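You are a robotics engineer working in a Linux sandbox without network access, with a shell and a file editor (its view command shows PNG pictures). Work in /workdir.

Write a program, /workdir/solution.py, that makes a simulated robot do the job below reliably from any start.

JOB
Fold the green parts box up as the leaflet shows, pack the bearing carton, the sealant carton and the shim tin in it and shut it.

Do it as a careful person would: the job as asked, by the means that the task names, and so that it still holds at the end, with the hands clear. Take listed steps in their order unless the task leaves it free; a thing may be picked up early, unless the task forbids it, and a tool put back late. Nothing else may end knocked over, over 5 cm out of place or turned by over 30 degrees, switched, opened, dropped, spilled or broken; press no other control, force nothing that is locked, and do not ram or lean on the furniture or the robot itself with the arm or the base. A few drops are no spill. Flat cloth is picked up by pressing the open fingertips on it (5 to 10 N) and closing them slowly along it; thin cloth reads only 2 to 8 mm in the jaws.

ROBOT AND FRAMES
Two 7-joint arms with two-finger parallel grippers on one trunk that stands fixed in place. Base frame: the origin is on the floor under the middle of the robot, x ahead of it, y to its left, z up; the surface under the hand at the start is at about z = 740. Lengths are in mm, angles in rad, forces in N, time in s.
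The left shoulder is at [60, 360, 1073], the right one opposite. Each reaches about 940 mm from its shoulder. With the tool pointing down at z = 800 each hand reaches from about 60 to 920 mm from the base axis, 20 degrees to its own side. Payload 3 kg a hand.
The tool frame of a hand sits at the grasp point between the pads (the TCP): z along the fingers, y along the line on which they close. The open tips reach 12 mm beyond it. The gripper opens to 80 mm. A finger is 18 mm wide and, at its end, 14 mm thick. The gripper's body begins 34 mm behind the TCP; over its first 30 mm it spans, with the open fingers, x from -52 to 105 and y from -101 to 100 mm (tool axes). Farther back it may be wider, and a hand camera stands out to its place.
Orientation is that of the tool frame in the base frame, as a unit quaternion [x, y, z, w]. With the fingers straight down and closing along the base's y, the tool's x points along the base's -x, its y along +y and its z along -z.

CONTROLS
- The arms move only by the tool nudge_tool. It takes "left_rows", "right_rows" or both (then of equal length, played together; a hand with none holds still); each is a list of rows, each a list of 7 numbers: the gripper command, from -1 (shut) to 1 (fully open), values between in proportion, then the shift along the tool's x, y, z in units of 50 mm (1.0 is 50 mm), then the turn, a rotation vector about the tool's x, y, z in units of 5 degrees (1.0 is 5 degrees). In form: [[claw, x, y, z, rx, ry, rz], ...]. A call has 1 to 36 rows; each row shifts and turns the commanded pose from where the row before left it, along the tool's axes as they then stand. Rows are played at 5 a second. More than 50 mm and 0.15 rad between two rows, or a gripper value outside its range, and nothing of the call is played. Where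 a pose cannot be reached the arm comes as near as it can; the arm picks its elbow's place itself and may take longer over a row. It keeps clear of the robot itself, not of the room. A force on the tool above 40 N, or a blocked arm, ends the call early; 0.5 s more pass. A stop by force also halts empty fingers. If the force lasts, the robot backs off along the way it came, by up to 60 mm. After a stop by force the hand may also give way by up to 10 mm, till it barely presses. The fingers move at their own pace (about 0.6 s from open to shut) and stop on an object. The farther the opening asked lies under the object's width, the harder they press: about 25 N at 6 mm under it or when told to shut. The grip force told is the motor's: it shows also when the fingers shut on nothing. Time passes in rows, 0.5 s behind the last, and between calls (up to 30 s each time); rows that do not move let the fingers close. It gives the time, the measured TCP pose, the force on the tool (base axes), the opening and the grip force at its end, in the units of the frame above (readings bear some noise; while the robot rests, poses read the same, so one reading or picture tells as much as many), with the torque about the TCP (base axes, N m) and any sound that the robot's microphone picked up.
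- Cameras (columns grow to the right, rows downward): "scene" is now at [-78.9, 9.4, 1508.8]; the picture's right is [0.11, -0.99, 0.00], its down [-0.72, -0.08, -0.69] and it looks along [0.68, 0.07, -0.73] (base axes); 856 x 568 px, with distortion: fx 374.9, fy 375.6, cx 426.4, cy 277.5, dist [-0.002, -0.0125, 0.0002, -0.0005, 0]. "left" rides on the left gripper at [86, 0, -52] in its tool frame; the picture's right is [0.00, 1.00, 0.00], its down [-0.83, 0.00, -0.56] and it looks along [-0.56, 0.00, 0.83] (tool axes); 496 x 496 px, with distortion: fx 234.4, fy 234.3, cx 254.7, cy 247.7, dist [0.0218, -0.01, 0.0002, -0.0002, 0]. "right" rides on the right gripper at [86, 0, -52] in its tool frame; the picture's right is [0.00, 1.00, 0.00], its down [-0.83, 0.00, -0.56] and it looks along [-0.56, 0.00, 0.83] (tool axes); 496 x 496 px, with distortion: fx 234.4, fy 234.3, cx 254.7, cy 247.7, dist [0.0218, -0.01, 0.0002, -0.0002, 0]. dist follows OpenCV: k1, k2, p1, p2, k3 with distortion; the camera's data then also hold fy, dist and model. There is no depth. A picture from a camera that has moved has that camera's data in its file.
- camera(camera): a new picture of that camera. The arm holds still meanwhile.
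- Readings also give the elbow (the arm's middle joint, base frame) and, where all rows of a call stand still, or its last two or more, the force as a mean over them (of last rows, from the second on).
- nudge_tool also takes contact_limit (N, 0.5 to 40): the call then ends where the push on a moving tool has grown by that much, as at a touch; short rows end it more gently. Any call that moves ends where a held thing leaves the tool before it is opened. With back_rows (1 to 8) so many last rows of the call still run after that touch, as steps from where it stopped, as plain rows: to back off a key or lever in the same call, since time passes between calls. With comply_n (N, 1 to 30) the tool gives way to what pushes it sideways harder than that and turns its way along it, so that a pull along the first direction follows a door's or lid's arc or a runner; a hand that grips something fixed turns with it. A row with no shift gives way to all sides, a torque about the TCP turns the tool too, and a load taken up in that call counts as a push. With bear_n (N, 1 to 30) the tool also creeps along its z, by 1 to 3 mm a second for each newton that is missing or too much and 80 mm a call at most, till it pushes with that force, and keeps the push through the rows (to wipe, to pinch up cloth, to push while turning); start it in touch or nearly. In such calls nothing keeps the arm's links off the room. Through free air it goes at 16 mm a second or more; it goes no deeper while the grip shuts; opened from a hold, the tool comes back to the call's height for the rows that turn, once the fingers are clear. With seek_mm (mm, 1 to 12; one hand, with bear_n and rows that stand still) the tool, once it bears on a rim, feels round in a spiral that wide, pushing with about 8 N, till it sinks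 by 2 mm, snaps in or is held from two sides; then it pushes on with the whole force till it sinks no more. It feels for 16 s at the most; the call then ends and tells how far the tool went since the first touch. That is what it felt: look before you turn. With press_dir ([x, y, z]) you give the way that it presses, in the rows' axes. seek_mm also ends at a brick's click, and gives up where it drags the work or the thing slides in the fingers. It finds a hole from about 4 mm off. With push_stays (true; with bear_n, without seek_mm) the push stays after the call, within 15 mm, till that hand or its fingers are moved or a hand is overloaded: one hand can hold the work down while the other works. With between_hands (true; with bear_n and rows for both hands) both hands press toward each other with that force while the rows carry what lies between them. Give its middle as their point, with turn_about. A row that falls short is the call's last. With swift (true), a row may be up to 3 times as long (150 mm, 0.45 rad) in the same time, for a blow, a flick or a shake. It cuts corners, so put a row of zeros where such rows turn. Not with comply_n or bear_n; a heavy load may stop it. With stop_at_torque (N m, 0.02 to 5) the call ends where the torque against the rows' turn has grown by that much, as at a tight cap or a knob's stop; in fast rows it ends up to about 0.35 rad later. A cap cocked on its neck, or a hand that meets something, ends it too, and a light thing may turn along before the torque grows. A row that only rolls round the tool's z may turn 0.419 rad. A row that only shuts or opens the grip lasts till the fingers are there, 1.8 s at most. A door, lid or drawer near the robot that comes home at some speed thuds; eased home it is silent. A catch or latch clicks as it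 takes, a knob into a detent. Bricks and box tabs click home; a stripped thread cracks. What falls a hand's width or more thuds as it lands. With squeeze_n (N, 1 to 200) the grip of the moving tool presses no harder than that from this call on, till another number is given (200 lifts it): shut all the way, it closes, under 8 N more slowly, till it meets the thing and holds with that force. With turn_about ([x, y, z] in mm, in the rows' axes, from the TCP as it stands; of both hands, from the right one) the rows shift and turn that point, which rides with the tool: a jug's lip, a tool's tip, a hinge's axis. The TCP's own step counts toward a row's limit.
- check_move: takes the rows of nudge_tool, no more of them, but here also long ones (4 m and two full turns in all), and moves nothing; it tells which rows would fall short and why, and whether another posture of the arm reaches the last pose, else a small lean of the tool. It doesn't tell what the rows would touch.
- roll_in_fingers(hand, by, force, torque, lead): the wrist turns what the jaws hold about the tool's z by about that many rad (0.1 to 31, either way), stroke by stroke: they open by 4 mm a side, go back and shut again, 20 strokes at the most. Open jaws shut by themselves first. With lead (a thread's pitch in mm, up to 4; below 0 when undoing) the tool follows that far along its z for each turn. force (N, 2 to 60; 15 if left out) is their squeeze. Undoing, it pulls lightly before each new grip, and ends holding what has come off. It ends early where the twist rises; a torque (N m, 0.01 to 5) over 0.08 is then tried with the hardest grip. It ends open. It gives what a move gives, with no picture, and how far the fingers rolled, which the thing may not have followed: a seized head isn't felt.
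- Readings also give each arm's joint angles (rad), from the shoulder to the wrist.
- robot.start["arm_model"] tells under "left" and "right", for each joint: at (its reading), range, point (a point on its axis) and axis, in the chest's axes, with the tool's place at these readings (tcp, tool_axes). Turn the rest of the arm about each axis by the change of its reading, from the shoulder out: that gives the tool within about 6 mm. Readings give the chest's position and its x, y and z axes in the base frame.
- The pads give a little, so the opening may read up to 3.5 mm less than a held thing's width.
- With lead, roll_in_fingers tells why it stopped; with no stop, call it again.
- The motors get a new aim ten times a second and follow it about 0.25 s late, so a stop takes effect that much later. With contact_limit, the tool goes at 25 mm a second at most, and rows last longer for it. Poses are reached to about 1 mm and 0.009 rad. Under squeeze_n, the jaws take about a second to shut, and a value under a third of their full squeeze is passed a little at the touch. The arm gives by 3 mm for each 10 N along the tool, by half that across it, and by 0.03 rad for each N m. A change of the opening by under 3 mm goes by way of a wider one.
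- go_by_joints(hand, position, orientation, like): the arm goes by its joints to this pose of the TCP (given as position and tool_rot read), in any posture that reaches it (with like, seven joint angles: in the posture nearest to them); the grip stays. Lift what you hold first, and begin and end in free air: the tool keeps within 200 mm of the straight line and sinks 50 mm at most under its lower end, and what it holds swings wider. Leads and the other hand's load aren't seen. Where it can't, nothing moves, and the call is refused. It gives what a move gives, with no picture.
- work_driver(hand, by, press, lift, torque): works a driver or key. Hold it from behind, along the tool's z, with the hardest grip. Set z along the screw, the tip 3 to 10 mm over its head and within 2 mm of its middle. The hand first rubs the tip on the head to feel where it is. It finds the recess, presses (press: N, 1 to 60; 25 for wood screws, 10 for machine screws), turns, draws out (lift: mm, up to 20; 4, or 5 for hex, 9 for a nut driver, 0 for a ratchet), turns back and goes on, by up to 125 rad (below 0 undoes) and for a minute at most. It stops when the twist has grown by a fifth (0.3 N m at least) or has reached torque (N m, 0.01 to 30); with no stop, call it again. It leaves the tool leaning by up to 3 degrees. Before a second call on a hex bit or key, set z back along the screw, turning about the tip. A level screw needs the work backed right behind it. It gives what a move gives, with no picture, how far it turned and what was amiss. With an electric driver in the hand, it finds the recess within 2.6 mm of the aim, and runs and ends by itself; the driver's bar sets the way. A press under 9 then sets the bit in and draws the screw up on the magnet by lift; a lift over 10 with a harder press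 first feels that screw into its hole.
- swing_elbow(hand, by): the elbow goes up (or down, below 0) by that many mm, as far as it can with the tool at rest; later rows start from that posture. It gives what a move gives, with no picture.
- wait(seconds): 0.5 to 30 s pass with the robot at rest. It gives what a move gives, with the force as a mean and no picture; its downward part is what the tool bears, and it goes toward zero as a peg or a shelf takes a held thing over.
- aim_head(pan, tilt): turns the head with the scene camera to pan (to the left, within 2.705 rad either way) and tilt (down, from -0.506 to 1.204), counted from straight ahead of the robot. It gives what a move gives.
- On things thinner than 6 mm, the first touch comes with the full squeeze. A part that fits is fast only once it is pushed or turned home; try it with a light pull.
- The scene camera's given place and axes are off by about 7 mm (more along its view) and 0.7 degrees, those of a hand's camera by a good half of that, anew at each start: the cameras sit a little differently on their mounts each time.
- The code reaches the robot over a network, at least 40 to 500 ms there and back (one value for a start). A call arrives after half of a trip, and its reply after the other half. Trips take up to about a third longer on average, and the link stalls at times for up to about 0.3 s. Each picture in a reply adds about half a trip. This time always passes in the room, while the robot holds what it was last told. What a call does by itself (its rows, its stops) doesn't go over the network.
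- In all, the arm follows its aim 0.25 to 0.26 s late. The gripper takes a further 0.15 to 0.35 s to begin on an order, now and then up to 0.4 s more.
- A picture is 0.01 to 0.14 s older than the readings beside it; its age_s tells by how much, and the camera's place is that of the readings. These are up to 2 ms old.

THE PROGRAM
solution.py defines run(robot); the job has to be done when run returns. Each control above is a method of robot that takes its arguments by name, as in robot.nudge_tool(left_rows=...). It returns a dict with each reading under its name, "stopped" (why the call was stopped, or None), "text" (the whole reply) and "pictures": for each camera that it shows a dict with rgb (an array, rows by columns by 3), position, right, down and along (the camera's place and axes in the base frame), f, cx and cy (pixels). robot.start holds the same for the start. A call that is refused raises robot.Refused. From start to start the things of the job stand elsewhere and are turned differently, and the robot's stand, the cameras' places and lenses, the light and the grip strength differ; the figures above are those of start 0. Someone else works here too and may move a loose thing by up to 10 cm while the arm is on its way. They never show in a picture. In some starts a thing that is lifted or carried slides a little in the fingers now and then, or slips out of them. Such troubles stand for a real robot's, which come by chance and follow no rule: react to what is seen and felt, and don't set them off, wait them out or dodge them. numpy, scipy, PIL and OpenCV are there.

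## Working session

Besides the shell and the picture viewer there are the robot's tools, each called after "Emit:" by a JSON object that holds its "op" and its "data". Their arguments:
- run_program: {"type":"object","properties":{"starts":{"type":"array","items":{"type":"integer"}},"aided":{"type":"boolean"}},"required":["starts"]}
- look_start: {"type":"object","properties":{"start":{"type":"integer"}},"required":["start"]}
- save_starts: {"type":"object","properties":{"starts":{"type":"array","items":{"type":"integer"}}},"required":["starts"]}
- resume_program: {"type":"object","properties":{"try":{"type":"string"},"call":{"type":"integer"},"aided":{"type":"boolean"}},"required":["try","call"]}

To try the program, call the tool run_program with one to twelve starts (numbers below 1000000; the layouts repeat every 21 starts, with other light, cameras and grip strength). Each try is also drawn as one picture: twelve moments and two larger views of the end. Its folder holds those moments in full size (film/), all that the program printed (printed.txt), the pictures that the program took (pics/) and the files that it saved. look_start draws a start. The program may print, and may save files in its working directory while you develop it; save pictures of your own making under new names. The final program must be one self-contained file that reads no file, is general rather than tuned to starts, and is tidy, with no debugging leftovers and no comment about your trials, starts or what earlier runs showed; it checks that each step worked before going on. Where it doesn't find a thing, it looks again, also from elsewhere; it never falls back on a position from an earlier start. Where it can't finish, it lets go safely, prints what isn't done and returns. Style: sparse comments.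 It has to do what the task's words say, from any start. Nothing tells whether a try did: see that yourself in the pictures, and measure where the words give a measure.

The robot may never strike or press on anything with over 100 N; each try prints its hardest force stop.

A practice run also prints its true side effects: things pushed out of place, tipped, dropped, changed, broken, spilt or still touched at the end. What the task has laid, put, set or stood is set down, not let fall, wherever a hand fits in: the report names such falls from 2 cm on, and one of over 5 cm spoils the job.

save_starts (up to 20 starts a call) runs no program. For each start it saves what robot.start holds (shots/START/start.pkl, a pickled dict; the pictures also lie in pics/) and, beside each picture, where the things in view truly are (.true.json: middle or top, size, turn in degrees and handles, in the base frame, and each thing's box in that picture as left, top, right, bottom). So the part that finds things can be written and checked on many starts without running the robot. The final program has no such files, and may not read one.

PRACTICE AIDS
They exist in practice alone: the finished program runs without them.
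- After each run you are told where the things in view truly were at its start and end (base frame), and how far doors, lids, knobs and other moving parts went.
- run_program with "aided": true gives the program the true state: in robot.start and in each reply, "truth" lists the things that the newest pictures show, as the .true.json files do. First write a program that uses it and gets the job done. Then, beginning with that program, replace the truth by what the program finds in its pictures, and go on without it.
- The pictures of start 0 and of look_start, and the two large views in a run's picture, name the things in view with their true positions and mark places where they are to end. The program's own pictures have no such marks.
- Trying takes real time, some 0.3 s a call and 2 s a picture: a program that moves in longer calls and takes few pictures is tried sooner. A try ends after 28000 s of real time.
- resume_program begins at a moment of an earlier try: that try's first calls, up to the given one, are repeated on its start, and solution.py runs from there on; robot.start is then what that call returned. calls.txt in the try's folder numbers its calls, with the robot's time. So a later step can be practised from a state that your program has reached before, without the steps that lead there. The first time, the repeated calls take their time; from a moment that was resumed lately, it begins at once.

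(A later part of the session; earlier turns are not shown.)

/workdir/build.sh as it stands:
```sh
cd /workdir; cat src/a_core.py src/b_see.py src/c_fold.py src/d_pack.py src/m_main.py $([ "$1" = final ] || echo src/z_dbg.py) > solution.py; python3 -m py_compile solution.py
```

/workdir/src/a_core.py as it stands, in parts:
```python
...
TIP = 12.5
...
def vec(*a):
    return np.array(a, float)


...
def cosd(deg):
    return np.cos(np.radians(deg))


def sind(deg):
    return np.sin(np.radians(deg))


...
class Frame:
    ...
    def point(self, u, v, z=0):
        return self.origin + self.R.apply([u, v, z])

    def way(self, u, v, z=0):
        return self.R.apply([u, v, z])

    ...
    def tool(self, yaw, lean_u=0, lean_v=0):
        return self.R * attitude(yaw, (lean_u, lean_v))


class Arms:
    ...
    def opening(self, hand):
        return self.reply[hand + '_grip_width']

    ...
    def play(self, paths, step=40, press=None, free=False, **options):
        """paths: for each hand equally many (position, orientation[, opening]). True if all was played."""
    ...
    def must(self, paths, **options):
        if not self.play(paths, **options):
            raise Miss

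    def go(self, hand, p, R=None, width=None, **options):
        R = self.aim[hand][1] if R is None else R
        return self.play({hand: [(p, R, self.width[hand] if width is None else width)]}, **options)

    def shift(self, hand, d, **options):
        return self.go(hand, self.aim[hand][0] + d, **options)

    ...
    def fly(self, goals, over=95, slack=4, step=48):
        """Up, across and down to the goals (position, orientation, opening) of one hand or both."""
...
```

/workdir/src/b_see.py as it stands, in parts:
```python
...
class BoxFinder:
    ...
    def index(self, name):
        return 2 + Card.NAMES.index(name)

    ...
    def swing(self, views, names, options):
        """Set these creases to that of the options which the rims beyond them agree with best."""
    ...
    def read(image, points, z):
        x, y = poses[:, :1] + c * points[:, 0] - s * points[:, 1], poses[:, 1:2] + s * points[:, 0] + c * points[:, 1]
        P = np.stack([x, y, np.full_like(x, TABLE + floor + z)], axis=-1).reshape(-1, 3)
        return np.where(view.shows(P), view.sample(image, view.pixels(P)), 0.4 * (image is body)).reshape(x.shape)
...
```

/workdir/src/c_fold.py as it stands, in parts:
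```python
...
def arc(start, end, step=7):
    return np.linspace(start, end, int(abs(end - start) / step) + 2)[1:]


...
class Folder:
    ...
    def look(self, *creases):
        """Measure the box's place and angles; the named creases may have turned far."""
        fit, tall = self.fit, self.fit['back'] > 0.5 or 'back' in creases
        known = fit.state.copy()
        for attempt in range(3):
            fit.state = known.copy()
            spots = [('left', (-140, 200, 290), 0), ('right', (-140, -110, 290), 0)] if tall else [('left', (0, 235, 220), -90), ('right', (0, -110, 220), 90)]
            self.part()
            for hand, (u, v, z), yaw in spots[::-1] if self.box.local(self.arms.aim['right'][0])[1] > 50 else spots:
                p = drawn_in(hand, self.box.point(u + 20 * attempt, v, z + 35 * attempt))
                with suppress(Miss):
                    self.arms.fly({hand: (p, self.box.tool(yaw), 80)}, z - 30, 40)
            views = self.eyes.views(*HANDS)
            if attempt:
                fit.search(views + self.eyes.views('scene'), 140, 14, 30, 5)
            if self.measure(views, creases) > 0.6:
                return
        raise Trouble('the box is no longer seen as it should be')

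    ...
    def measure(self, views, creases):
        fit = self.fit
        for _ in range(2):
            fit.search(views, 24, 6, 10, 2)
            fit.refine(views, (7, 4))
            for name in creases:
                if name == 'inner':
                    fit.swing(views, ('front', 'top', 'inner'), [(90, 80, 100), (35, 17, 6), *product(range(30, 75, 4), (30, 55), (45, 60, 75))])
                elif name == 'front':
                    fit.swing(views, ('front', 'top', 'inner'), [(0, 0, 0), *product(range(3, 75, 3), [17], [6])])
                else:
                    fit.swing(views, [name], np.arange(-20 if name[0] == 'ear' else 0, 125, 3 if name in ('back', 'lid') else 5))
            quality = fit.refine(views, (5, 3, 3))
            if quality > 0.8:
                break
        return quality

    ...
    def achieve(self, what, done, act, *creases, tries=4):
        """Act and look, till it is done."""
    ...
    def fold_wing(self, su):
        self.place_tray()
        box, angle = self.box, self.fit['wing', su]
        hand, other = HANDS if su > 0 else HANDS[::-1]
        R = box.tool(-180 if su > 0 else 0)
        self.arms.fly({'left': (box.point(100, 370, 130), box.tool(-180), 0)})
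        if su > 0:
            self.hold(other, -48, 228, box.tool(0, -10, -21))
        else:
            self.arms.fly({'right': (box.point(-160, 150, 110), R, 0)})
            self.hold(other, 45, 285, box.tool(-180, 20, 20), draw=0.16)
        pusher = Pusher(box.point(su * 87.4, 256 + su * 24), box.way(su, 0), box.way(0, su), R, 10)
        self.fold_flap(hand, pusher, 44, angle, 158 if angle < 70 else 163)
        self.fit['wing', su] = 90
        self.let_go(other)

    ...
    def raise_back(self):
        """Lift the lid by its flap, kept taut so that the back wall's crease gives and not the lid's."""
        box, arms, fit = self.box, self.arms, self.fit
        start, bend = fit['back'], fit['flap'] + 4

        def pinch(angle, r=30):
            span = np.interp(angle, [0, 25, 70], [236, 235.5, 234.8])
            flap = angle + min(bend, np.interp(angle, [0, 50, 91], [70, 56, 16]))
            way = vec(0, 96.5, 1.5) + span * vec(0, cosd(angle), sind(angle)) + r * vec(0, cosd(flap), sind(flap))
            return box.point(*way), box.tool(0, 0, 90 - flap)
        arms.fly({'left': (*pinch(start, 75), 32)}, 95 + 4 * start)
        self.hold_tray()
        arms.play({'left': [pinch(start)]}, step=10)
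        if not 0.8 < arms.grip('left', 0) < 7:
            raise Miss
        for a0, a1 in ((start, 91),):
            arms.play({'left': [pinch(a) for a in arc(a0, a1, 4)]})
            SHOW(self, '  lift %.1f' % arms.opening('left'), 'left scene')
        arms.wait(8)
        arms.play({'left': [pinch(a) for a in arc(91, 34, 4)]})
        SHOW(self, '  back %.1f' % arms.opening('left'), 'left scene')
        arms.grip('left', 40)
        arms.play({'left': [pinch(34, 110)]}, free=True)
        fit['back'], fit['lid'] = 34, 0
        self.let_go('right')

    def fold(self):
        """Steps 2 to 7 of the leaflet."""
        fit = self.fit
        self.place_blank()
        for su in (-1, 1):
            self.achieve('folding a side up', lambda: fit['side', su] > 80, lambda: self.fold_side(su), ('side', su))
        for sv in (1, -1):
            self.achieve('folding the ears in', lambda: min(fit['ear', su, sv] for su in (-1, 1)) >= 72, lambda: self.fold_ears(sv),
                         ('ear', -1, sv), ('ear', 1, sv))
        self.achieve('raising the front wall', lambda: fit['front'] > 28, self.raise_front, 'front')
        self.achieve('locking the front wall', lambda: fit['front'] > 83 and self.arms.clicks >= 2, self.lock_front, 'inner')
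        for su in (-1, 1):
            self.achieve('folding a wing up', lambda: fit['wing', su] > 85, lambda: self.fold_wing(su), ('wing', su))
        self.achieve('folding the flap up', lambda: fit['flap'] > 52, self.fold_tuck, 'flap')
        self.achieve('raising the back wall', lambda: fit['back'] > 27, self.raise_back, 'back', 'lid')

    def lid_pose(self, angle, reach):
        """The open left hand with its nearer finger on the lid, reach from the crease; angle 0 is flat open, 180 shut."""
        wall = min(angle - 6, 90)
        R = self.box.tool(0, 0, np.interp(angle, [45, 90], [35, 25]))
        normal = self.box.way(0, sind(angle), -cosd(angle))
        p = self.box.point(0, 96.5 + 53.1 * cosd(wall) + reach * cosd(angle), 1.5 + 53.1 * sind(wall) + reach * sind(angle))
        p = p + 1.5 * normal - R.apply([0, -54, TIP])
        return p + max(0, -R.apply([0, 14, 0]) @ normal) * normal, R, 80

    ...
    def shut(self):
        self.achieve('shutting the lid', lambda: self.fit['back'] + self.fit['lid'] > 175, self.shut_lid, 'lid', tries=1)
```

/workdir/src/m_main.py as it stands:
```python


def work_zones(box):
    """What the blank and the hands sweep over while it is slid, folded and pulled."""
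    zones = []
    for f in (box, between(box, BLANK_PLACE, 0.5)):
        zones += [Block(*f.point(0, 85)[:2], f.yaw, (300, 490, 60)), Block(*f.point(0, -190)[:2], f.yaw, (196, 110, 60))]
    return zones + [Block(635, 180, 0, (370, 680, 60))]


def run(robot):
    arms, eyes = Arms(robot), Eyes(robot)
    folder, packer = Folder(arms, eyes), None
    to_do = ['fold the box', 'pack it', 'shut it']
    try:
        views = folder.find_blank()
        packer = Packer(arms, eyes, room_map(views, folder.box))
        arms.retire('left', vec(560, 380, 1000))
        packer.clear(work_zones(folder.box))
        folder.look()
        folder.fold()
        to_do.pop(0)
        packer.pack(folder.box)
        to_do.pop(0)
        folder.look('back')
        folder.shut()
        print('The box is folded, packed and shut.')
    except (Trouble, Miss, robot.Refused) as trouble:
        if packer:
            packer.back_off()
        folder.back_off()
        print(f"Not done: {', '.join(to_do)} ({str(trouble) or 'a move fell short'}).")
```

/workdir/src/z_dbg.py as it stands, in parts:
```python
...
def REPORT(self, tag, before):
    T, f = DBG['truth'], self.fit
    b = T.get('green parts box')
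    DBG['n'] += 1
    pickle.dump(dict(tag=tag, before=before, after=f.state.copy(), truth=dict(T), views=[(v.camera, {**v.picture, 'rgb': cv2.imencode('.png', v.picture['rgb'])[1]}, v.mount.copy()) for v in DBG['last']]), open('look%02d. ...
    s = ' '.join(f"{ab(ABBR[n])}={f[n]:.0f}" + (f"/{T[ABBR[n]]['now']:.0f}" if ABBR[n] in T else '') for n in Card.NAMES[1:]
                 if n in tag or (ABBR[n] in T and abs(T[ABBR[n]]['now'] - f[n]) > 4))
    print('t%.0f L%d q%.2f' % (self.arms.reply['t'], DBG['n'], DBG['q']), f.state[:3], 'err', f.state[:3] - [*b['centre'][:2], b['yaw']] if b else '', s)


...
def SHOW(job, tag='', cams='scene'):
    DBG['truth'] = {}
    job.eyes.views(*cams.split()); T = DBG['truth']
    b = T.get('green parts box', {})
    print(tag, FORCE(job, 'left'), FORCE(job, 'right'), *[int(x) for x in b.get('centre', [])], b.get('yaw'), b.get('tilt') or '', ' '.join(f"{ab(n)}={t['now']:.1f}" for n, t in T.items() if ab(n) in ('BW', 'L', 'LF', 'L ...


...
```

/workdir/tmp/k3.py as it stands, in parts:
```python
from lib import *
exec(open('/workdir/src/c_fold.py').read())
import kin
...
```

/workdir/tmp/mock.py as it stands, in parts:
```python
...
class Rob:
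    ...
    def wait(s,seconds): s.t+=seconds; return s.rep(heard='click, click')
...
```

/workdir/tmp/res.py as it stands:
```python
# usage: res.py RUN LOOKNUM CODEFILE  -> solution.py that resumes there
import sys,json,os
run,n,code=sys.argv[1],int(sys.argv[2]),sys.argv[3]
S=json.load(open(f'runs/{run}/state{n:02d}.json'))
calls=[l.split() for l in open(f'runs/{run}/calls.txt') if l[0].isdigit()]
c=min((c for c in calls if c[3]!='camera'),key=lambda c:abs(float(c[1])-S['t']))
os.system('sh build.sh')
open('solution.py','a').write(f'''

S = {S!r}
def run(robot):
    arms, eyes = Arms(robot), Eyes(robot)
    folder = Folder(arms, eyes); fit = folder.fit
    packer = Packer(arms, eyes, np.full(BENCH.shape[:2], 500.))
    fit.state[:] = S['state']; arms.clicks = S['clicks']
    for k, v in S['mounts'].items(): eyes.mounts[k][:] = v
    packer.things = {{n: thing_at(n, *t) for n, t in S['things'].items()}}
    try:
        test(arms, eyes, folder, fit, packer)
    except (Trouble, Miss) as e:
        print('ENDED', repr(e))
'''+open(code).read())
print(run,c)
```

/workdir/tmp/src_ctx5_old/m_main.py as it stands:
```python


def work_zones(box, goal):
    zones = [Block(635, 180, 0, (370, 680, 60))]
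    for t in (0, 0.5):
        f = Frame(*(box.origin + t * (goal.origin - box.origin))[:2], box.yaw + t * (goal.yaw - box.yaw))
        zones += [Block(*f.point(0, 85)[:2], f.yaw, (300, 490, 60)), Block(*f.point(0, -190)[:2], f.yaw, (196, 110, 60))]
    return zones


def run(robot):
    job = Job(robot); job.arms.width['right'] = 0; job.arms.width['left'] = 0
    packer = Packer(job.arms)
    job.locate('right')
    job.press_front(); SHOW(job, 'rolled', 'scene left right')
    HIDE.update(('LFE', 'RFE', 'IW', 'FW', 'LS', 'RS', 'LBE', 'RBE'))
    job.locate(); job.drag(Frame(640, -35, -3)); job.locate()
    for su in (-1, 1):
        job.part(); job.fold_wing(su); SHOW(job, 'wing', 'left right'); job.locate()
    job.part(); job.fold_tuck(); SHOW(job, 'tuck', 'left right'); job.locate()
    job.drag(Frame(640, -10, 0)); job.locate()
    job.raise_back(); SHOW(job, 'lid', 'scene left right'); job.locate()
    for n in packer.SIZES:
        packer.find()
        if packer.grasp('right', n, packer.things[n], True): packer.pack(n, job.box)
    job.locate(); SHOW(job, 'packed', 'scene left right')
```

Emit:
{"op": "resume_program", "data": {"try": "048_start18", "call": 402, "aided": true}}

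```text
start 18: the program crashed; ended at 1246 s after 78 calls; force stops 0; side effects: none; picture: runs/049_start18/film.png
truly, at the start (base frame, mm): green parts box middle [662.0, 396.0, 741.0], turned -1.0 degrees; bearing carton middle [882.0, -38.0, 749.0], turned 172.0 degrees; green parts box inside top [662.0, 397.0, 743.0], turned -1.0 degrees; sealant carton middle [604.0, -45.0, 750.0], turned -19.0 degrees; shim tin middle [777.0, 24.0, 749.0], turned -44.0 degrees; green parts box left front ear middle [543.0, 275.0, 741.0], turned to -0.0 degrees (shut 90.0, open 0.0); green parts box left side middle [544.0, 397.0, 741.0], turned to 0.0 degrees (shut 90.0, open 0.0); green parts box front wall middle [661.0, 272.0, 741.0], turned to -0.0 degrees (shut 90.0, open 0.0); green parts box wall top middle [660.0, 243.0, 741.0], turned to -0.0 degrees (shut 90.0, open 0.0); green parts box left back ear middle [546.0, 520.0, 741.0], turned to 0.0 degrees (shut 90.0, open 0.0); green parts box inner wall middle [660.0, 213.0, 741.0], turned to -0.0 degrees (shut 90.0, open 0.0); green parts box back wall middle [664.0, 519.0, 741.0], turned to -0.0 degrees (shut 90.0, open 0.0); green parts box right front ear middle [779.0, 271.0, 741.0], turned to -0.0 degrees (shut 90.0, open 0.0); green parts box right side middle [781.0, 394.0, 741.0], turned to 0.0 degrees (shut 90.0, open 0.0)
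truly, at the end (base frame, mm): green parts box middle [640.0, -35.0, 741.0], turned -3.0 degrees; bearing carton middle [613.0, -5.0, 752.0], turned -95.0 degrees; green parts box inside top [640.0, -34.0, 743.0], turned -3.0 degrees; sealant carton middle [681.0, -40.0, 753.0], turned -93.0 degrees; shim tin middle [609.0, -73.0, 752.0], turned -17.0 degrees; green parts box left lid wing middle [563.0, 178.0, 840.0], turned to 87.2 degrees (shut 90.0, open 0.0); green parts box lid flap middle [655.0, 264.0, 891.0], turned to 44.2 degrees (shut 90.0, open 0.0); green parts box lid middle [651.0, 182.0, 820.0], turned to -0.7 degrees (shut 90.0, open 0.0); green parts box wall top middle [636.0, -129.0, 795.0], turned to 78.4 degrees (shut 90.0, open 0.0); green parts box left side middle [548.0, -31.0, 768.0], turned to 88.5 degrees (shut 90.0, open 0.0); green parts box left back ear middle [582.0, 64.0, 769.0], turned to 83.5 degrees (shut 90.0, open 0.0); green parts box right lid wing middle [735.0, 170.0, 840.0], turned to 95.9 degrees (shut 90.0, open 0.0); green parts box inner wall middle [636.0, -125.0, 770.0], turned to 100.7 degrees (shut 90.0, open 0.0); green parts box front wall middle [636.0, -132.0, 768.0], turned to 89.6 degrees (shut 90.0, open 0.0); green parts box back wall middle [646.0, 83.0, 756.0], turned to 33.4 degrees (shut 90.0, open 0.0); green parts box right back ear middle [708.0, 58.0, 769.0], turned to 83.7 degrees (shut 90.0, open 0.0)
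truly, parts that move: green parts box left front ear turns from 90 (shut) to 0 (open) degrees: -0 at the start, -0 to 89.9 on the way, 89.9 at the end; green parts box left side turns from 90 (shut) to 0 (open) degrees: 0 at the start, 0 to 90.2 on the way, 88.5 at the end; green parts box front wall turns from 90 (shut) to 0 (open) degrees: -0 at the start, -0 to 89.7 on the way, 89.6 at the end; green parts box wall top turns from 90 (shut) to 0 (open) degrees: -0 at the start, -0 to 79.9 on the way, 78.4 at the end; green parts box left back ear turns from 90 (shut) to 0 (open) degrees: 0 at the start, 0 to 89.1 on the way, 83.5 at the end; green parts box inner wall turns from 90 (shut) to 0 (open) degrees: -0 at the start, -0 to 100.7 on the way, 100.7 at the end; green parts box back wall turns from 90 (shut) to 0 (open) degrees: -0 at the start, -0.1 to 82.9 on the way, 33.4 at the end; green parts box right front ear turns from 90 (shut) to 0 (open) degrees: -0 at the start, -0 to 89.9 on the way, 89.9 at the end
ceback (most recent call last):
  File "<frozen runpy>", line 203, in _run_module_as_main
  File "<frozen runpy>", line 88, in _run_code
  File "solution.py", line 1489, in run
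    test(arms, eyes, folder, fit, packer)
    ~~~~^^^^^^^^^^^^^^^^^^^^^^^^^^^^^^^^^
  File "solution.py", line 1498, in test
    folder.look('back', 'lid')
    ~~~~~~~~~~~^^^^^^^^^^^^^^^
  File "solution.py", line 1391, in _look
    REPORT(self, creases, before)
    ~~~~~~^^^^^^^^^^^^^^^^^^^^^^^
  File "solution.py", line 1469, in _report
    json.dump(dict(t=self.arms.reply['t'], state=self.fit.state.tolist(), mounts={k: v.tolist() for k, v in self.eyes.mounts.items()}, clicks=self.arms.clicks,
    ~~~~~~~~~^^^^^^^^^^^^^^^^^^^^^^^^^^^^^^^^^^^^^^^^^^^^^^^^^^^^^^^^^^^^^^^^^^^^^^^^^^^^^^^^^^^^^^^^^^^^^^^^^^^^^^^^^^^^^^^^^^^^^^^^^^^^^^^^^^^^^^^^^^^^^^^^^^
                   things={n: [*t.origin[:2], t.yaw, t.floor] for n, t in (P.things if P else {}).items()}), open('state%02d.json' % DBG['n'], 'w'))
                   ^^^^^^^^^^^^^^^^^^^^^^^^^^^^^^^^^^^^^^^^^^^^^^^^^^^^^^^^^^^^^^^^^^^^^^^^^^^^^^^^^^^^^^^^^^^^^^^^^^^^^^^^^^^^^^^^^^^^^^^^^^^^^^^^^
    for chunk in iterable:
                 ^^^^^^^^
    yield from _iterencode_dict(o, _current_indent_level)
    yield from chunks
    yield from chunks
    yield from chunks
    o = _default(o)
    raise TypeError(f'Object of type {o.__class__.__name__} '
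                    f'is not JSON serializable')
TypeError: Object of type int64 is not JSON serializable
```

```bash
cd /workdir && sed -i "s/open('state%02d.json' % DBG\['n'\], 'w'))/open('state%02d.json' % DBG['n'], 'w'), default=float)/" src/z_dbg.py && grep -n "default=float" src/z_dbg.py | cut -c1-60; grep -v "^  File\|^    " runs/049_start18/printed.txt | cut -c1-200; ls runs/049_start18; tail -5 runs/049_start18/calls.txt
```

```text
137:                   things={n: [*t.origin[:2], t.yaw, t.f
t1077 L1 q0.87 [640.1 -35.2  -3.3] err [ 0.1  0.8 -0.3] LF=64/64
  lift 2.9 [6.5 0.6 1.3] [-5.9  0.1 25.6] 640 -35 741 -2.0  LF=14.2 L=10.9 BW=82.6 RLW=96.0
  back 2.9 [-0.7  1.3  0.7] [-2.2  0.3 25.2] 641 -35 741 -3.0  LF=60.8 L=0.2 RLW=96.0 LLW=87.2
t1130 L2 q0.85 [640.4 -35.   -3.1] err [ 0.4 -0.  -0.1] BW=33/34 L=-0/-1 LF=44/44
t1157 take seal right [ 611.1 -229.5  760.5] lean [-0. -0.] 31.7
  brought True [680.4 -37.2 763.5]
t1187 take bear right [ 760.  -246.6  760.5] lean [-0. -0.] 52.2
  brought True [613.1  -3.5 763.5]
t1220 take shim right [ 838.3 -246.9  760.5] lean [-0. -0.] 52.4
  brought True [609.6 -69.4 763.5]
t1245 L3 q0.85 [640.5 -35.   -3. ] err [ 0.5 -0.  -0. ] BW=33/33 L=-0/-1
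Traceback (most recent call last):
TypeError: Object of type int64 is not JSON serializable
calls.txt
film
film.png
log.txt
look01.pkl
look02.pkl
look03.pkl
pics
printed.txt
solution.py
state01.json
state02.json
state03.json
476 1239.2 s camera
477 1242.1 s nudge_tool
478 1244.6 s nudge_tool
479 1244.9 s camera
480 1245.4 s camera
```

View /workdir/runs/049_start18/film.png

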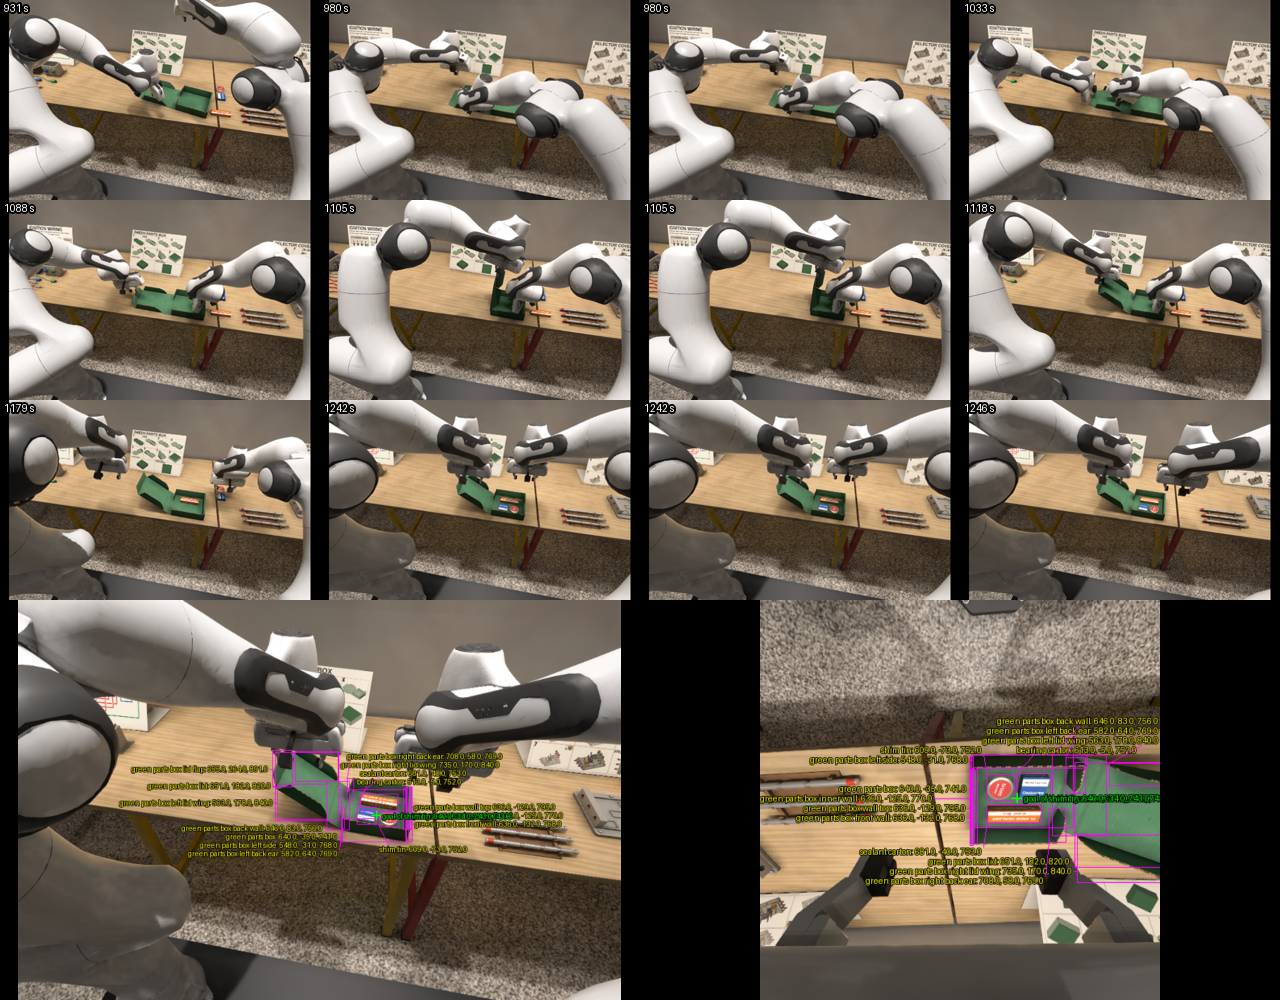

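```bash
cd /workdir && python3 - <<'E'
import json
s=open('runs/049_start18/state03.json').read()
s=s[:s.index(', "things"')]+', "things": {"sealant carton":[681,-40,87,3],"bearing carton":[613,-5,-5,3],"shim tin":[609,-73,0,3]}}'
json.loads(s); open('runs/049_start18/state03.json','w').write(s)
E
cat > tmp/e5.py <<'E'
def test(arms, eyes, folder, fit, packer):
    folder.shut()
E
python3 tmp/res.py 049_start18 3 tmp/e5.py
```

```text
049_start18 ['478', '1244.6', 's', 'nudge_tool']
```

Emit:
{"op": "resume_program", "data": {"try": "049_start18", "call": 478, "aided": true}}

```text
start 18: the program ran to its end; ended at 1313 s after 28 calls; force stops 0; side effects: none; picture: runs/050_start18/film.png
truly, at the start (base frame, mm): green parts box middle [662.0, 396.0, 741.0], turned -1.0 degrees; bearing carton middle [882.0, -38.0, 749.0], turned 172.0 degrees; green parts box inside top [662.0, 397.0, 743.0], turned -1.0 degrees; sealant carton middle [604.0, -45.0, 750.0], turned -19.0 degrees; shim tin middle [777.0, 24.0, 749.0], turned -44.0 degrees; green parts box left front ear middle [543.0, 275.0, 741.0], turned to -0.0 degrees (shut 90.0, open 0.0); green parts box left side middle [544.0, 397.0, 741.0], turned to 0.0 degrees (shut 90.0, open 0.0); green parts box front wall middle [661.0, 272.0, 741.0], turned to -0.0 degrees (shut 90.0, open 0.0); green parts box wall top middle [660.0, 243.0, 741.0], turned to -0.0 degrees (shut 90.0, open 0.0); green parts box left back ear middle [546.0, 520.0, 741.0], turned to 0.0 degrees (shut 90.0, open 0.0); green parts box inner wall middle [660.0, 213.0, 741.0], turned to -0.0 degrees (shut 90.0, open 0.0); green parts box back wall middle [664.0, 519.0, 741.0], turned to -0.0 degrees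 (shut 90.0, open 0.0); green parts box right front ear middle [779.0, 271.0, 741.0], turned to -0.0 degrees (shut 90.0, open 0.0); green parts box right side middle [781.0, 394.0, 741.0], turned to 0.0 degrees (shut 90.0, open 0.0)
truly, at the end (base frame, mm): green parts box wall top middle [637.0, -129.0, 795.0], turned to 78.1 degrees (shut 90.0, open 0.0); green parts box left lid wing middle [554.0, -27.0, 771.0], turned to 88.0 degrees (shut 90.0, open 0.0); green parts box left side middle [550.0, -30.0, 768.0], turned to 89.5 degrees (shut 90.0, open 0.0); green parts box left back ear middle [584.0, 61.0, 768.0], turned to 89.5 degrees (shut 90.0, open 0.0); green parts box inner wall middle [637.0, -125.0, 770.0], turned to 101.0 degrees (shut 90.0, open 0.0); green parts box front wall middle [636.0, -132.0, 768.0], turned to 89.6 degrees (shut 90.0, open 0.0); green parts box lid flap middle [637.0, -120.0, 768.0], turned to 86.0 degrees (shut 90.0, open 0.0); green parts box lid middle [642.0, -28.0, 792.0], turned to 93.7 degrees (shut 90.0, open 0.0); green parts box back wall middle [647.0, 62.0, 768.0], turned to 87.7 degrees (shut 90.0, open 0.0); green parts box right side middle [733.0, -40.0, 768.0], turned to 89.5 degrees (shut 90.0, open 0.0); selector rail middle [576.0, -475.0, 759.0], turned -90.0 degrees; selector rail middle [620.0, -475.0, 759.0], turned -90.0 degrees
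truly, parts that move: green parts box left front ear turns from 90 (shut) to 0 (open) degrees: -0 at the start, -0 to -0 on the way, -0 at the end; green parts box left side turns from 90 (shut) to 0 (open) degrees: 0 at the start, 0 to 90.3 on the way, 89.5 at the end; green parts box front wall turns from 90 (shut) to 0 (open) degrees: -0 at the start, -0 to 89.6 on the way, 89.6 at the end; green parts box wall top turns from 90 (shut) to 0 (open) degrees: -0 at the start, -0 to 78.5 on the way, 78.1 at the end; green parts box left back ear turns from 90 (shut) to 0 (open) degrees: 0 at the start, 0 to 90 on the way, 89.5 at the end; green parts box inner wall turns from 90 (shut) to 0 (open) degrees: -0 at the start, -0 to 101 on the way, 101 at the end; green parts box back wall turns from 90 (shut) to 0 (open) degrees: -0 at the start, -0 to 90.5 on the way, 87.7 at the end; green parts box right front ear turns from 90 (shut) to 0 (open) degrees: -0 at the start, -0 to -0 on the way, -0 at the end
  80 [-0.3  0.2  0.9] [ 0.  -0.4 -0.2] 641 -35 741 -3.0  L=9.6 LF=44.0 RLW=95.9 LLW=87.2 BW=90.4
  58 [-0.4 -0.   0.6] [-0.2 -0.3 -0.2] 641 -36 741 -3.0  L=30.8 LF=43.9 RLW=95.9 LLW=87.2 BW=90.5
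  46 [ 0.2 -0.6  1.2] [-0.2 -0.  -1. ] 641 -36 741 -3.0  L=42.6 RLW=95.9 BW=90.5 LLW=87.1 LF=43.9
  34 [ 0.3 -0.2  1.1] [ 0.1 -0.4  0.5] 641 -36 741 -3.0  L=54.5 BW=90.5 RLW=95.9 LLW=87.3 LF=43.9
  18 [-1.   0.   1.3] [ 0.5  0.2 -0.2] 641 -36 741 -3.0  BW=90.4 L=71.6 LF=43.8 RLW=95.9 LLW=87.6
  flap [0.2 2.6 0.5] [-0.6 -2.6  0.2] 641 -35 741 -3.0  LF=93.9 BW=86.1 L=76.7 RLW=95.9 LLW=87.7
  in [-0.5  1.3  5.8] [-0.3 -2.5 -0.3] 641 -35 741 -3.0  LF=92.6 BW=86.5 L=80.4 RLW=95.5 LLW=87.7
  free [-0.6  1.6  4.5] [-0.3  0.1 -0.5] 641 -35 741 -3.0  BW=86.6 LF=91.8 L=80.8 RLW=95.4 LLW=87.7
  shut [-1.1  1.5  4.1] [ 0.1 -0.3  0.9] 641 -35 741 -3.0  BW=87.8 L=93.6 LF=86.2 RLW=95.0 LLW=88.0
  off [ 1.2 -0.  -0.5] [-0.3  0.6  0.2] 641 -35 741 -3.0  LF=86.0 BW=87.7 L=93.7 RLW=95.0 LLW=88.0
t1312 L1 q0.85 [641.5 -34.7  -3.3] err [ 0.5  0.3 -0.3] L=88/94
```

View /workdir/runs/050_start18/film.png

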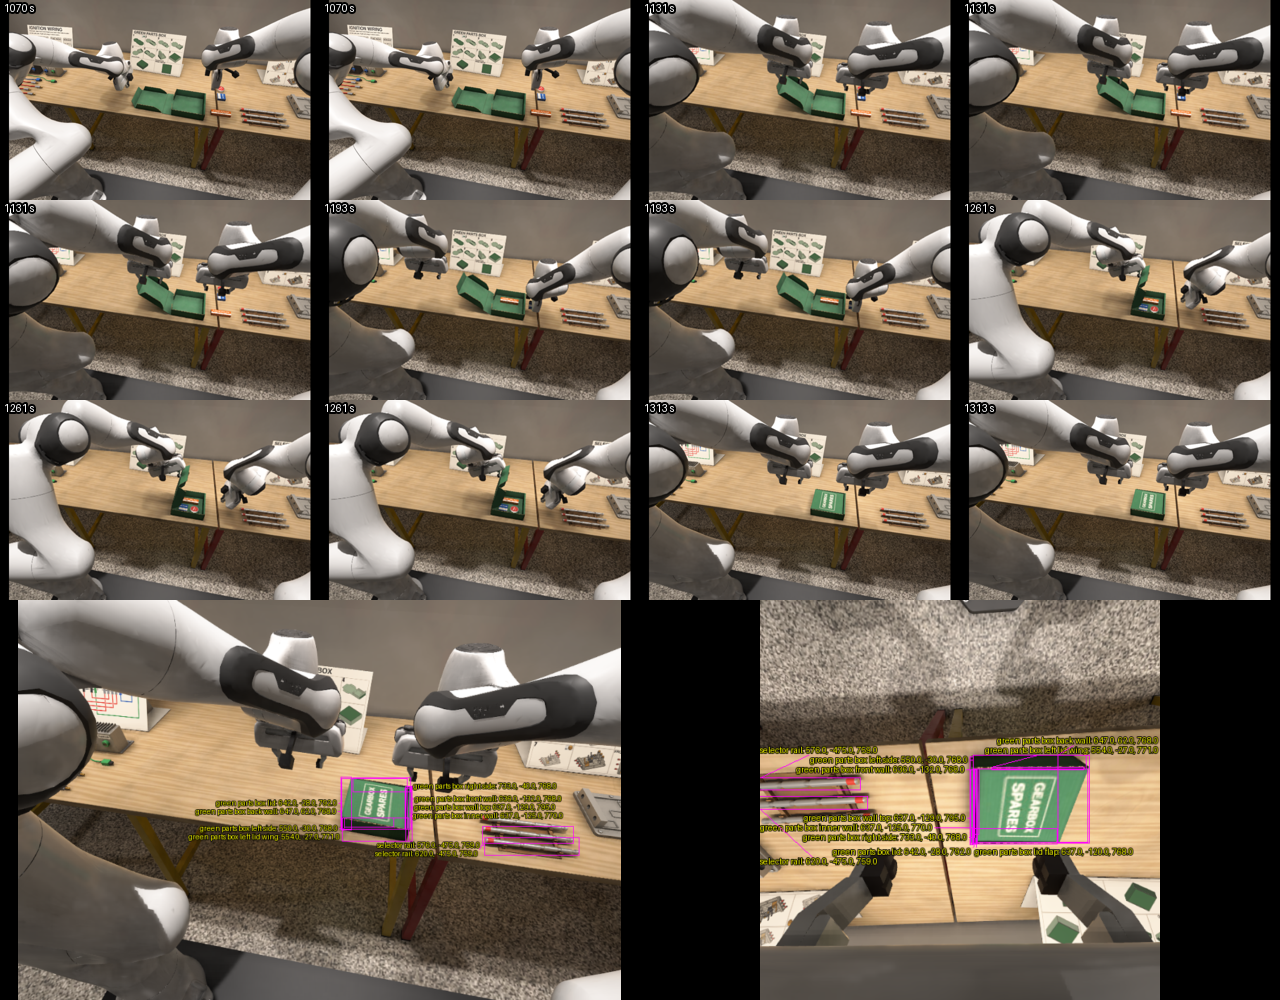

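```bash
cd /workdir
ls runs/050_start18/pics | grep png; cat runs/050_start18/calls.txt | tail -32 | cut -c1-100
```

```text
547_left.png
549_right.png
551_right.png
553_right.png
555_right.png
557_right.png
559_right.png
561_right.png
563_right.png
566_right.png
570_left.png
571_right.png
475 1240.1 s nudge_tool
476 1240.4 s camera
477 1243.3 s nudge_tool
478 1245.6 s nudge_tool
479 1249.4 s nudge_tool
480 1252.8 s nudge_tool
481 1260.9 s nudge_tool
482 1261.3 s camera
483 1265.3 s nudge_tool
484 1265.7 s camera
485 1268.6 s nudge_tool
486 1269.0 s camera
487 1271.4 s nudge_tool
488 1271.8 s camera
489 1274.6 s nudge_tool
490 1275.1 s camera
491 1280.9 s nudge_tool
492 1281.3 s camera
493 1284.0 s nudge_tool
494 1284.3 s camera
495 1285.7 s nudge_tool
496 1286.1 s camera
497 1290.1 s nudge_tool
498 1290.4 s camera
499 1301.5 s wait
500 1302.9 s nudge_tool
501 1303.3 s camera
502 1304.7 s nudge_tool
503 1307.7 s nudge_tool
504 1312.0 s nudge_tool
505 1312.3 s camera
506 1312.9 s camera
```

```bash
cd /workdir && python3 - <<'E'
s=open('src/c_fold.py').read()
a=s.index("    def lid_pose(self")
new='''    def lid_pose(self, wall, angle, reach):
        """The open left hand with its nearer finger on the lid, reach from the crease; angle 0 is flat open, 180 shut."""
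        R = self.box.tool(0, 0, np.interp(angle, [45, 90], [35, 25]))
        normal = self.box.way(0, sind(angle), -cosd(angle))
        p = self.box.point(0, 96.5 + 53.1 * cosd(wall) + reach * cosd(angle), 1.5 + 53.1 * sind(wall) + reach * sind(angle))
        p = p + 1.5 * normal - R.apply([0, -54, TIP])
        return p + max(0, -R.apply([0, 14, 0]) @ normal) * normal, R, 80

    def shut_lid(self):
        """The left hand swings the lid over and ends with a finger behind the back wall; the right tucks the flap in."""
        box, arms, fit = self.box, self.arms, self.fit
        bend = max(fit['lid'], 0)
        start = np.clip(fit['back'] + bend - 12, 25, 100)

        def lid(angle, reach=None):
            near = np.interp(angle, [153, 162], [82.5, 84]) / cosd(min(180 - angle, 89))
            return self.lid_pose(np.clip(angle - bend - 6, fit['back'] - 14, 90) if angle < 140 else 90, angle,
                                 reach or min(np.interp(angle, [75, 100], [172, 150]), near))

        def flap(angle, tuck, r):
            R = box.tool(90, 0, -25)
            p = vec(0, 96.5, 54.6) + 183 * vec(0, cosd(angle), sind(angle)) + r * vec(0, cosd(angle + tuck), sind(angle + tuck))
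            return box.point(*p + 1.5 * vec(0, sind(angle + tuck), -cosd(angle + tuck))) - R.apply([-9, 0, TIP]), R, 0
        arms.fly({'right': (box.point(0, -185, 110), box.tool(90, 0, -25), 0)})
        arms.fly({'left': lid(start, 235)}, 300)
        arms.play({'left': [lid(a) for a in (start, *arc(start, 110, 5))]}, step=15)
        arms.must({'left': [lid(a) for a in arc(110, 162, 2)]}, contact_limit=8)
        SHOW(self, '  18', 'right')
        arms.must({'right': [flap(162, tuck, 32) for tuck in arc(-10, TUCK[0], 8)]}, contact_limit=10)
        SHOW(self, '  flap', 'right')
        angles = arc(162, 169, 1)
        arms.play({'left': [lid(a) for a in angles], 'right': [flap(a, TUCK[0], np.interp(a, [162, 169], [32, 20])) for a in angles]})
        SHOW(self, '  in', 'right')
        arms.shift('right', box.way(0, -25, 30))
        SHOW(self, '  free', 'right')
        arms.play({'left': [lid(a) for a in arc(169, 182, 1)]}, contact_limit=12)
        SHOW(self, '  shut', 'right')
        arms.wait(10)
        p, R = arms.aim['left']
        arms.play({'left': [(p + box.way(0, 20, 80), R), (p + box.way(0, 150, 190), R)]}, step=20, free=True)
        fit['back'], fit['lid'], fit['flap'] = 89, 92, 87

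    def shut(self):
        self.achieve('shutting the lid', lambda: self.fit['back'] + self.fit['lid'] > 175, self.shut_lid, 'lid', 'flap')


TUCK = [111]
'''
s=s[:a]+new
s=s.replace('''                else:
                    fit.swing(views, [name], np.arange(-20 if name[0] == 'ear' else 0, 125, 3 if name in ('back', 'lid') else 5))''','''                elif name == 'lid':
                    fit.swing(views, ('back', 'lid'), [(a, b - a) for a, b in product(range(0, 91, 6), range(0, 184, 3)) if -7 < b - a < min(2 * a, 97)])
                else:
                    fit.swing(views, [name], np.arange(-20 if name[0] == 'ear' else 0, 125, 5))''')
s=s.replace("self.fit['back'] > 0.5 or 'back' in creases","self.fit['back'] > 0.5 or 'lid' in creases")
s=s.replace("lambda: fit['back'] > 27, self.raise_back, 'back', 'lid')","lambda: fit['back'] > 24, self.raise_back, 'lid', 'flap')")
s=s.replace('''        for a0, a1 in ((start, 91),):
            arms.play({'left': [pinch(a) for a in arc(a0, a1, 4)]})
            SHOW(self, '  lift %.1f' % arms.opening('left'), 'left scene')
''','''        arms.play({'left': [pinch(a) for a in arc(start, 91, 4)]})
''').replace('''        SHOW(self, '  back %.1f' % arms.opening('left'), 'left scene')
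''','')
s=s.replace("158 if angle < 70 else 163","160 if angle < 70 else 162").replace("fit['wing', su] > 85","fit['wing', su] > 84")
open('src/c_fold.py','w').write(s)
s=open('src/m_main.py').read().replace("folder.look('back')","folder.look()"); open('src/m_main.py','w').write(s)
s=open('src/z_dbg.py').read().replace("if n in tag or","if n in tag or (n == 'back' and 'lid' in tag) or"); open('src/z_dbg.py','w').write(s)
E
cat > tmp/e5.py <<'E'
def test(arms, eyes, folder, fit, packer):
    TUCK[0] = 60
    folder.shut_lid()
    folder.look('lid', 'flap')
    TUCK[0] = 111
    folder.shut()
    arms.wait(30); arms.wait(30)
    SHOW(folder, 'later', 'right')
E
python3 tmp/res.py 049_start18 3 tmp/e5.py
```

```text
049_start18 ['478', '1244.6', 's', 'nudge_tool']
```

Emit:
{"op": "resume_program", "data": {"try": "049_start18", "call": 478, "aided": true}}

```text
start 18: the program ran to its end; ended at 1487 s after 60 calls; force stops 0; side effects: none; picture: runs/051_start18/film.png
truly, at the start (base frame, mm): green parts box middle [662.0, 396.0, 741.0], turned -1.0 degrees; bearing carton middle [882.0, -38.0, 749.0], turned 172.0 degrees; green parts box inside top [662.0, 397.0, 743.0], turned -1.0 degrees; sealant carton middle [604.0, -45.0, 750.0], turned -19.0 degrees; shim tin middle [777.0, 24.0, 749.0], turned -44.0 degrees; green parts box left front ear middle [543.0, 275.0, 741.0], turned to -0.0 degrees (shut 90.0, open 0.0); green parts box left side middle [544.0, 397.0, 741.0], turned to 0.0 degrees (shut 90.0, open 0.0); green parts box front wall middle [661.0, 272.0, 741.0], turned to -0.0 degrees (shut 90.0, open 0.0); green parts box wall top middle [660.0, 243.0, 741.0], turned to -0.0 degrees (shut 90.0, open 0.0); green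 parts box left back ear middle [546.0, 520.0, 741.0], turned to 0.0 degrees (shut 90.0, open 0.0); green parts box inner wall middle [660.0, 213.0, 741.0], turned to -0.0 degrees (shut 90.0, open 0.0); green parts box back wall middle [664.0, 519.0, 741.0], turned to -0.0 degrees (shut 90.0, open 0.0); green parts box right front ear middle [779.0, 271.0, 741.0], turned to -0.0 degrees (shut 90.0, open 0.0); green parts box right side middle [781.0, 394.0, 741.0], turned to 0.0 degrees (shut 90.0, open 0.0)
truly, at the end (base frame, mm): green parts box middle [639.0, -62.0, 741.0], turned -5.0 degrees; bearing carton middle [611.0, -30.0, 752.0], turned -96.0 degrees; green parts box inside top [639.0, -60.0, 743.0], turned -5.0 degrees; sealant carton middle [678.0, -66.0, 753.0], turned -95.0 degrees; shim tin middle [606.0, -98.0, 752.0], turned -19.0 degrees; green parts box lid flap middle [643.0, -11.0, 970.0], turned to 31.7 degrees (shut 90.0, open 0.0); green parts box left lid wing middle [557.0, 22.0, 867.0], turned to 87.2 degrees (shut 90.0, open 0.0); green parts box lid middle [647.0, 36.0, 870.0], turned to 56.3 degrees (shut 90.0, open 0.0); green parts box wall top middle [631.0, -155.0, 795.0], turned to 78.3 degrees (shut 90.0, open 0.0); green parts box left side middle [547.0, -54.0, 768.0], turned to 89.2 degrees (shut 90.0, open 0.0); green parts box inner wall middle [631.0, -151.0, 770.0], turned to 100.7 degrees (shut 90.0, open 0.0); green parts box front wall middle [631.0, -158.0, 768.0], turned to 89.6 degrees (shut 90.0, open 0.0); green parts box left back ear middle [584.0, 38.0, 768.0], turned to 86.9 degrees (shut 90.0, open 0.0); green parts box right lid wing middle [730.0, 9.0, 867.0], turned to 95.6 degrees (shut 90.0, open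 0.0); green parts box back wall middle [648.0, 51.0, 763.0], turned to 53.0 degrees (shut 90.0, open 0.0); green parts box right back ear middle [709.0, 28.0, 768.0], turned to 86.7 degrees (shut 90.0, open 0.0)
truly, parts that move: green parts box left front ear turns from 90 (shut) to 0 (open) degrees: -0 at the start, -0 to -0 on the way, -0 at the end; green parts box left side turns from 90 (shut) to 0 (open) degrees: 0 at the start, 0 to 89.3 on the way, 89.2 at the end; green parts box front wall turns from 90 (shut) to 0 (open) degrees: -0 at the start, -0 to 89.6 on the way, 89.6 at the end; green parts box wall top turns from 90 (shut) to 0 (open) degrees: -0 at the start, -0 to 78.4 on the way, 78.3 at the end; green parts box left back ear turns from 90 (shut) to 0 (open) degrees: 0 at the start, 0 to 90 on the way, 86.9 at the end; green parts box inner wall turns from 90 (shut) to 0 (open) degrees: -0 at the start, -0 to 100.7 on the way, 100.7 at the end; green parts box back wall turns from 90 (shut) to 0 (open) degrees: -0 at the start, -0 to 90.5 on the way, 53 at the end; green parts box right front ear turns from 90 (shut) to 0 (open) degrees: -0 at the start, -0 to -0 on the way, -0 at the end
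  18 [-0.9 -0.1  1.7] [-0.4 -0.4 -0.7] 641 -36 741 -3.0  BW=90.5 L=71.4 LF=43.8 RLW=95.9 LLW=87.7
  flap [-0.9 -0.1  0.4] [-0.6 -0.7  0. ] 641 -36 741 -3.0  LF=55.5 BW=88.9 L=73.7 RLW=95.9 LLW=87.7
  in [ 0.7 -0.1  0.1] [-0.1 -0.9  0. ] 641 -36 741 -3.0  LF=45.8 BW=86.9 L=83.0 RLW=95.8 LLW=87.8
  free [ 0.  -0.3 -0.2] [ 0.5  0.1 -0.4] 641 -36 741 -3.0  BW=87.3 LF=44.3 L=82.7 RLW=95.8 LLW=87.8
  shut [-1.8  1.7  9.9] [0.2 0.2 0.3] 641 -36 741 -3.0  BW=88.8 L=88.9 LF=22.2 RLW=95.8 LLW=87.9
t1305 L1 q0.79 [641.  -34.4  -3.2] err [-0.   1.6 -0.2] BW=55/52 L=53/56 LF=0/32
  FIX flap
  MISS [('shut', 998), ('achieve', 646), ('shut_lid', 981), ('must', 169)]
t1357 L2 q0.75 [640.9 -40.4  -3.8] err [-0.1  1.6 -0.8] BW=56/53 L=54/56 LF=32/32
  MISS [('shut', 998), ('achieve', 646), ('shut_lid', 981), ('must', 169)]
t1410 L3 q0.74 [640.6 -45.4  -4.1] err [ 0.6  2.6 -0.1] FW=85/90 BW=57/53 L=53/56 LF=32/32 LBE=91/87
  MISS [('shut', 998), ('achieve', 646), ('shut_lid', 981), ('must', 169)]
t1454 L4 q0.80 [639.4 -54.1  -4.6] err [ 0.4  1.9 -0.6] BW=55/53 L=54/56 LF=32/32 RLW=100/96
  MISS [('shut', 998), ('achieve', 646), ('shut_lid', 981), ('must', 169)]
t1486 L5 q0.80 [639.  -60.9  -5.1] err [ 0.   1.1 -0.1] BW=54/53 L=55/56 LF=32/32 RLW=101/96
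ENDED Trouble('shutting the lid did not work')
```

```bash
cd /workdir && cat tmp/ll.py; python3 tmp/ll.py runs/051_start18 1310 1345 | cut -c1-220
```

```text
import json,sys,numpy as np
np.set_printoptions(precision=1,suppress=True,linewidth=220)
L=[json.loads(l) for l in open(sys.argv[1]+'/log.txt')]
a,b=float(sys.argv[2]),float(sys.argv[3])
for r in L:
    if a<=r['t']<=b:
        print('t%.0f'%r['t'],*[' '.join([h[0].upper(),str(np.array(r[h+'_position'])),str(np.array(r[h+'_force'])),'w%.0f'%r[h+'_grip_width']]) for h in('left','right')],'STOP' if r['stopped'] else '')
t1340 L [ 512.2  173.4 1029.9] [-0.4  0.   0.3] w80 R [ 630.7 -221.6  850.2] [ 0.  -0.2 -0.7] w0 
t1343 L [ 652.8  132.  1000. ] [ 0.1 -0.1  1.2] w80 R [ 630.8 -221.1  850.4] [-0.2 -0.7  0.3] w0 
```

```bash
cd /workdir && python3 tmp/ll.py runs/051_start18 1345 1358 | cut -c1-220; grep -h "stopped in\|stopped" runs/051_start18/log.txt | python3 -c "
import sys,json
for l in sys.stdin:
    r=json.loads(l)
    if r['stopped']: print(r['t'], r['stopped'][:200])
"
```

```text
t1346 L [649.8  99.8 912.4] [-0.5 -0.1 -0.3] w80 R [ 630.8 -221.1  850.3] [ 1.   0.8 -0.4] w0 
t1348 L [648.1  58.2 905. ] [0.9 1.4 1.3] w80 R [ 630.8 -221.2  850.3] [-0.4  0.7 -0.7] w0 STOP
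t1350 L [646.2  57.5 924.7] [ 0.   0.3 -0.4] w80 R [ 631.  -220.8  850. ] [ 0.3  0.  -0.1] w0 
t1351 L [646.3  57.4 924.9] [ 0.   0.7 -0.5] w80 R [ 631.  -221.1  870.2] [ 0.5  0.4 -0.1] w0 
t1353 L [ 512.   174.2 1028.7] [-0.4  0.1 -0.5] w80 R [ 631.  -220.6  870.2] [ 0.9 -1.2  0.6] w0 
t1357 L [ 512.1  173.9 1028.6] [-0.7 -0.1 -0.5] w80 R [ 495.4 -137.1 1030.3] [-0.5 -1.   1. ] w80 
1348.5 stopped in row 8 (left hand): the force on the tool changed by as much as was asked; the commanded pose now lies on the row's line, as far along as the tool got
1400.7 stopped in row 9 (left hand): the force on the tool changed by as much as was asked; the commanded pose now lies on the row's line, as far along as the tool got
1445.0 stopped in row 9 (left hand): the force on the tool changed by as much as was asked; the commanded pose now lies on the row's line, as far along as the tool got
1477.3 stopped in row 8 (left hand): the force on the tool changed by as much as was asked; the commanded pose now lies on the row's line, as far along as the tool got
```

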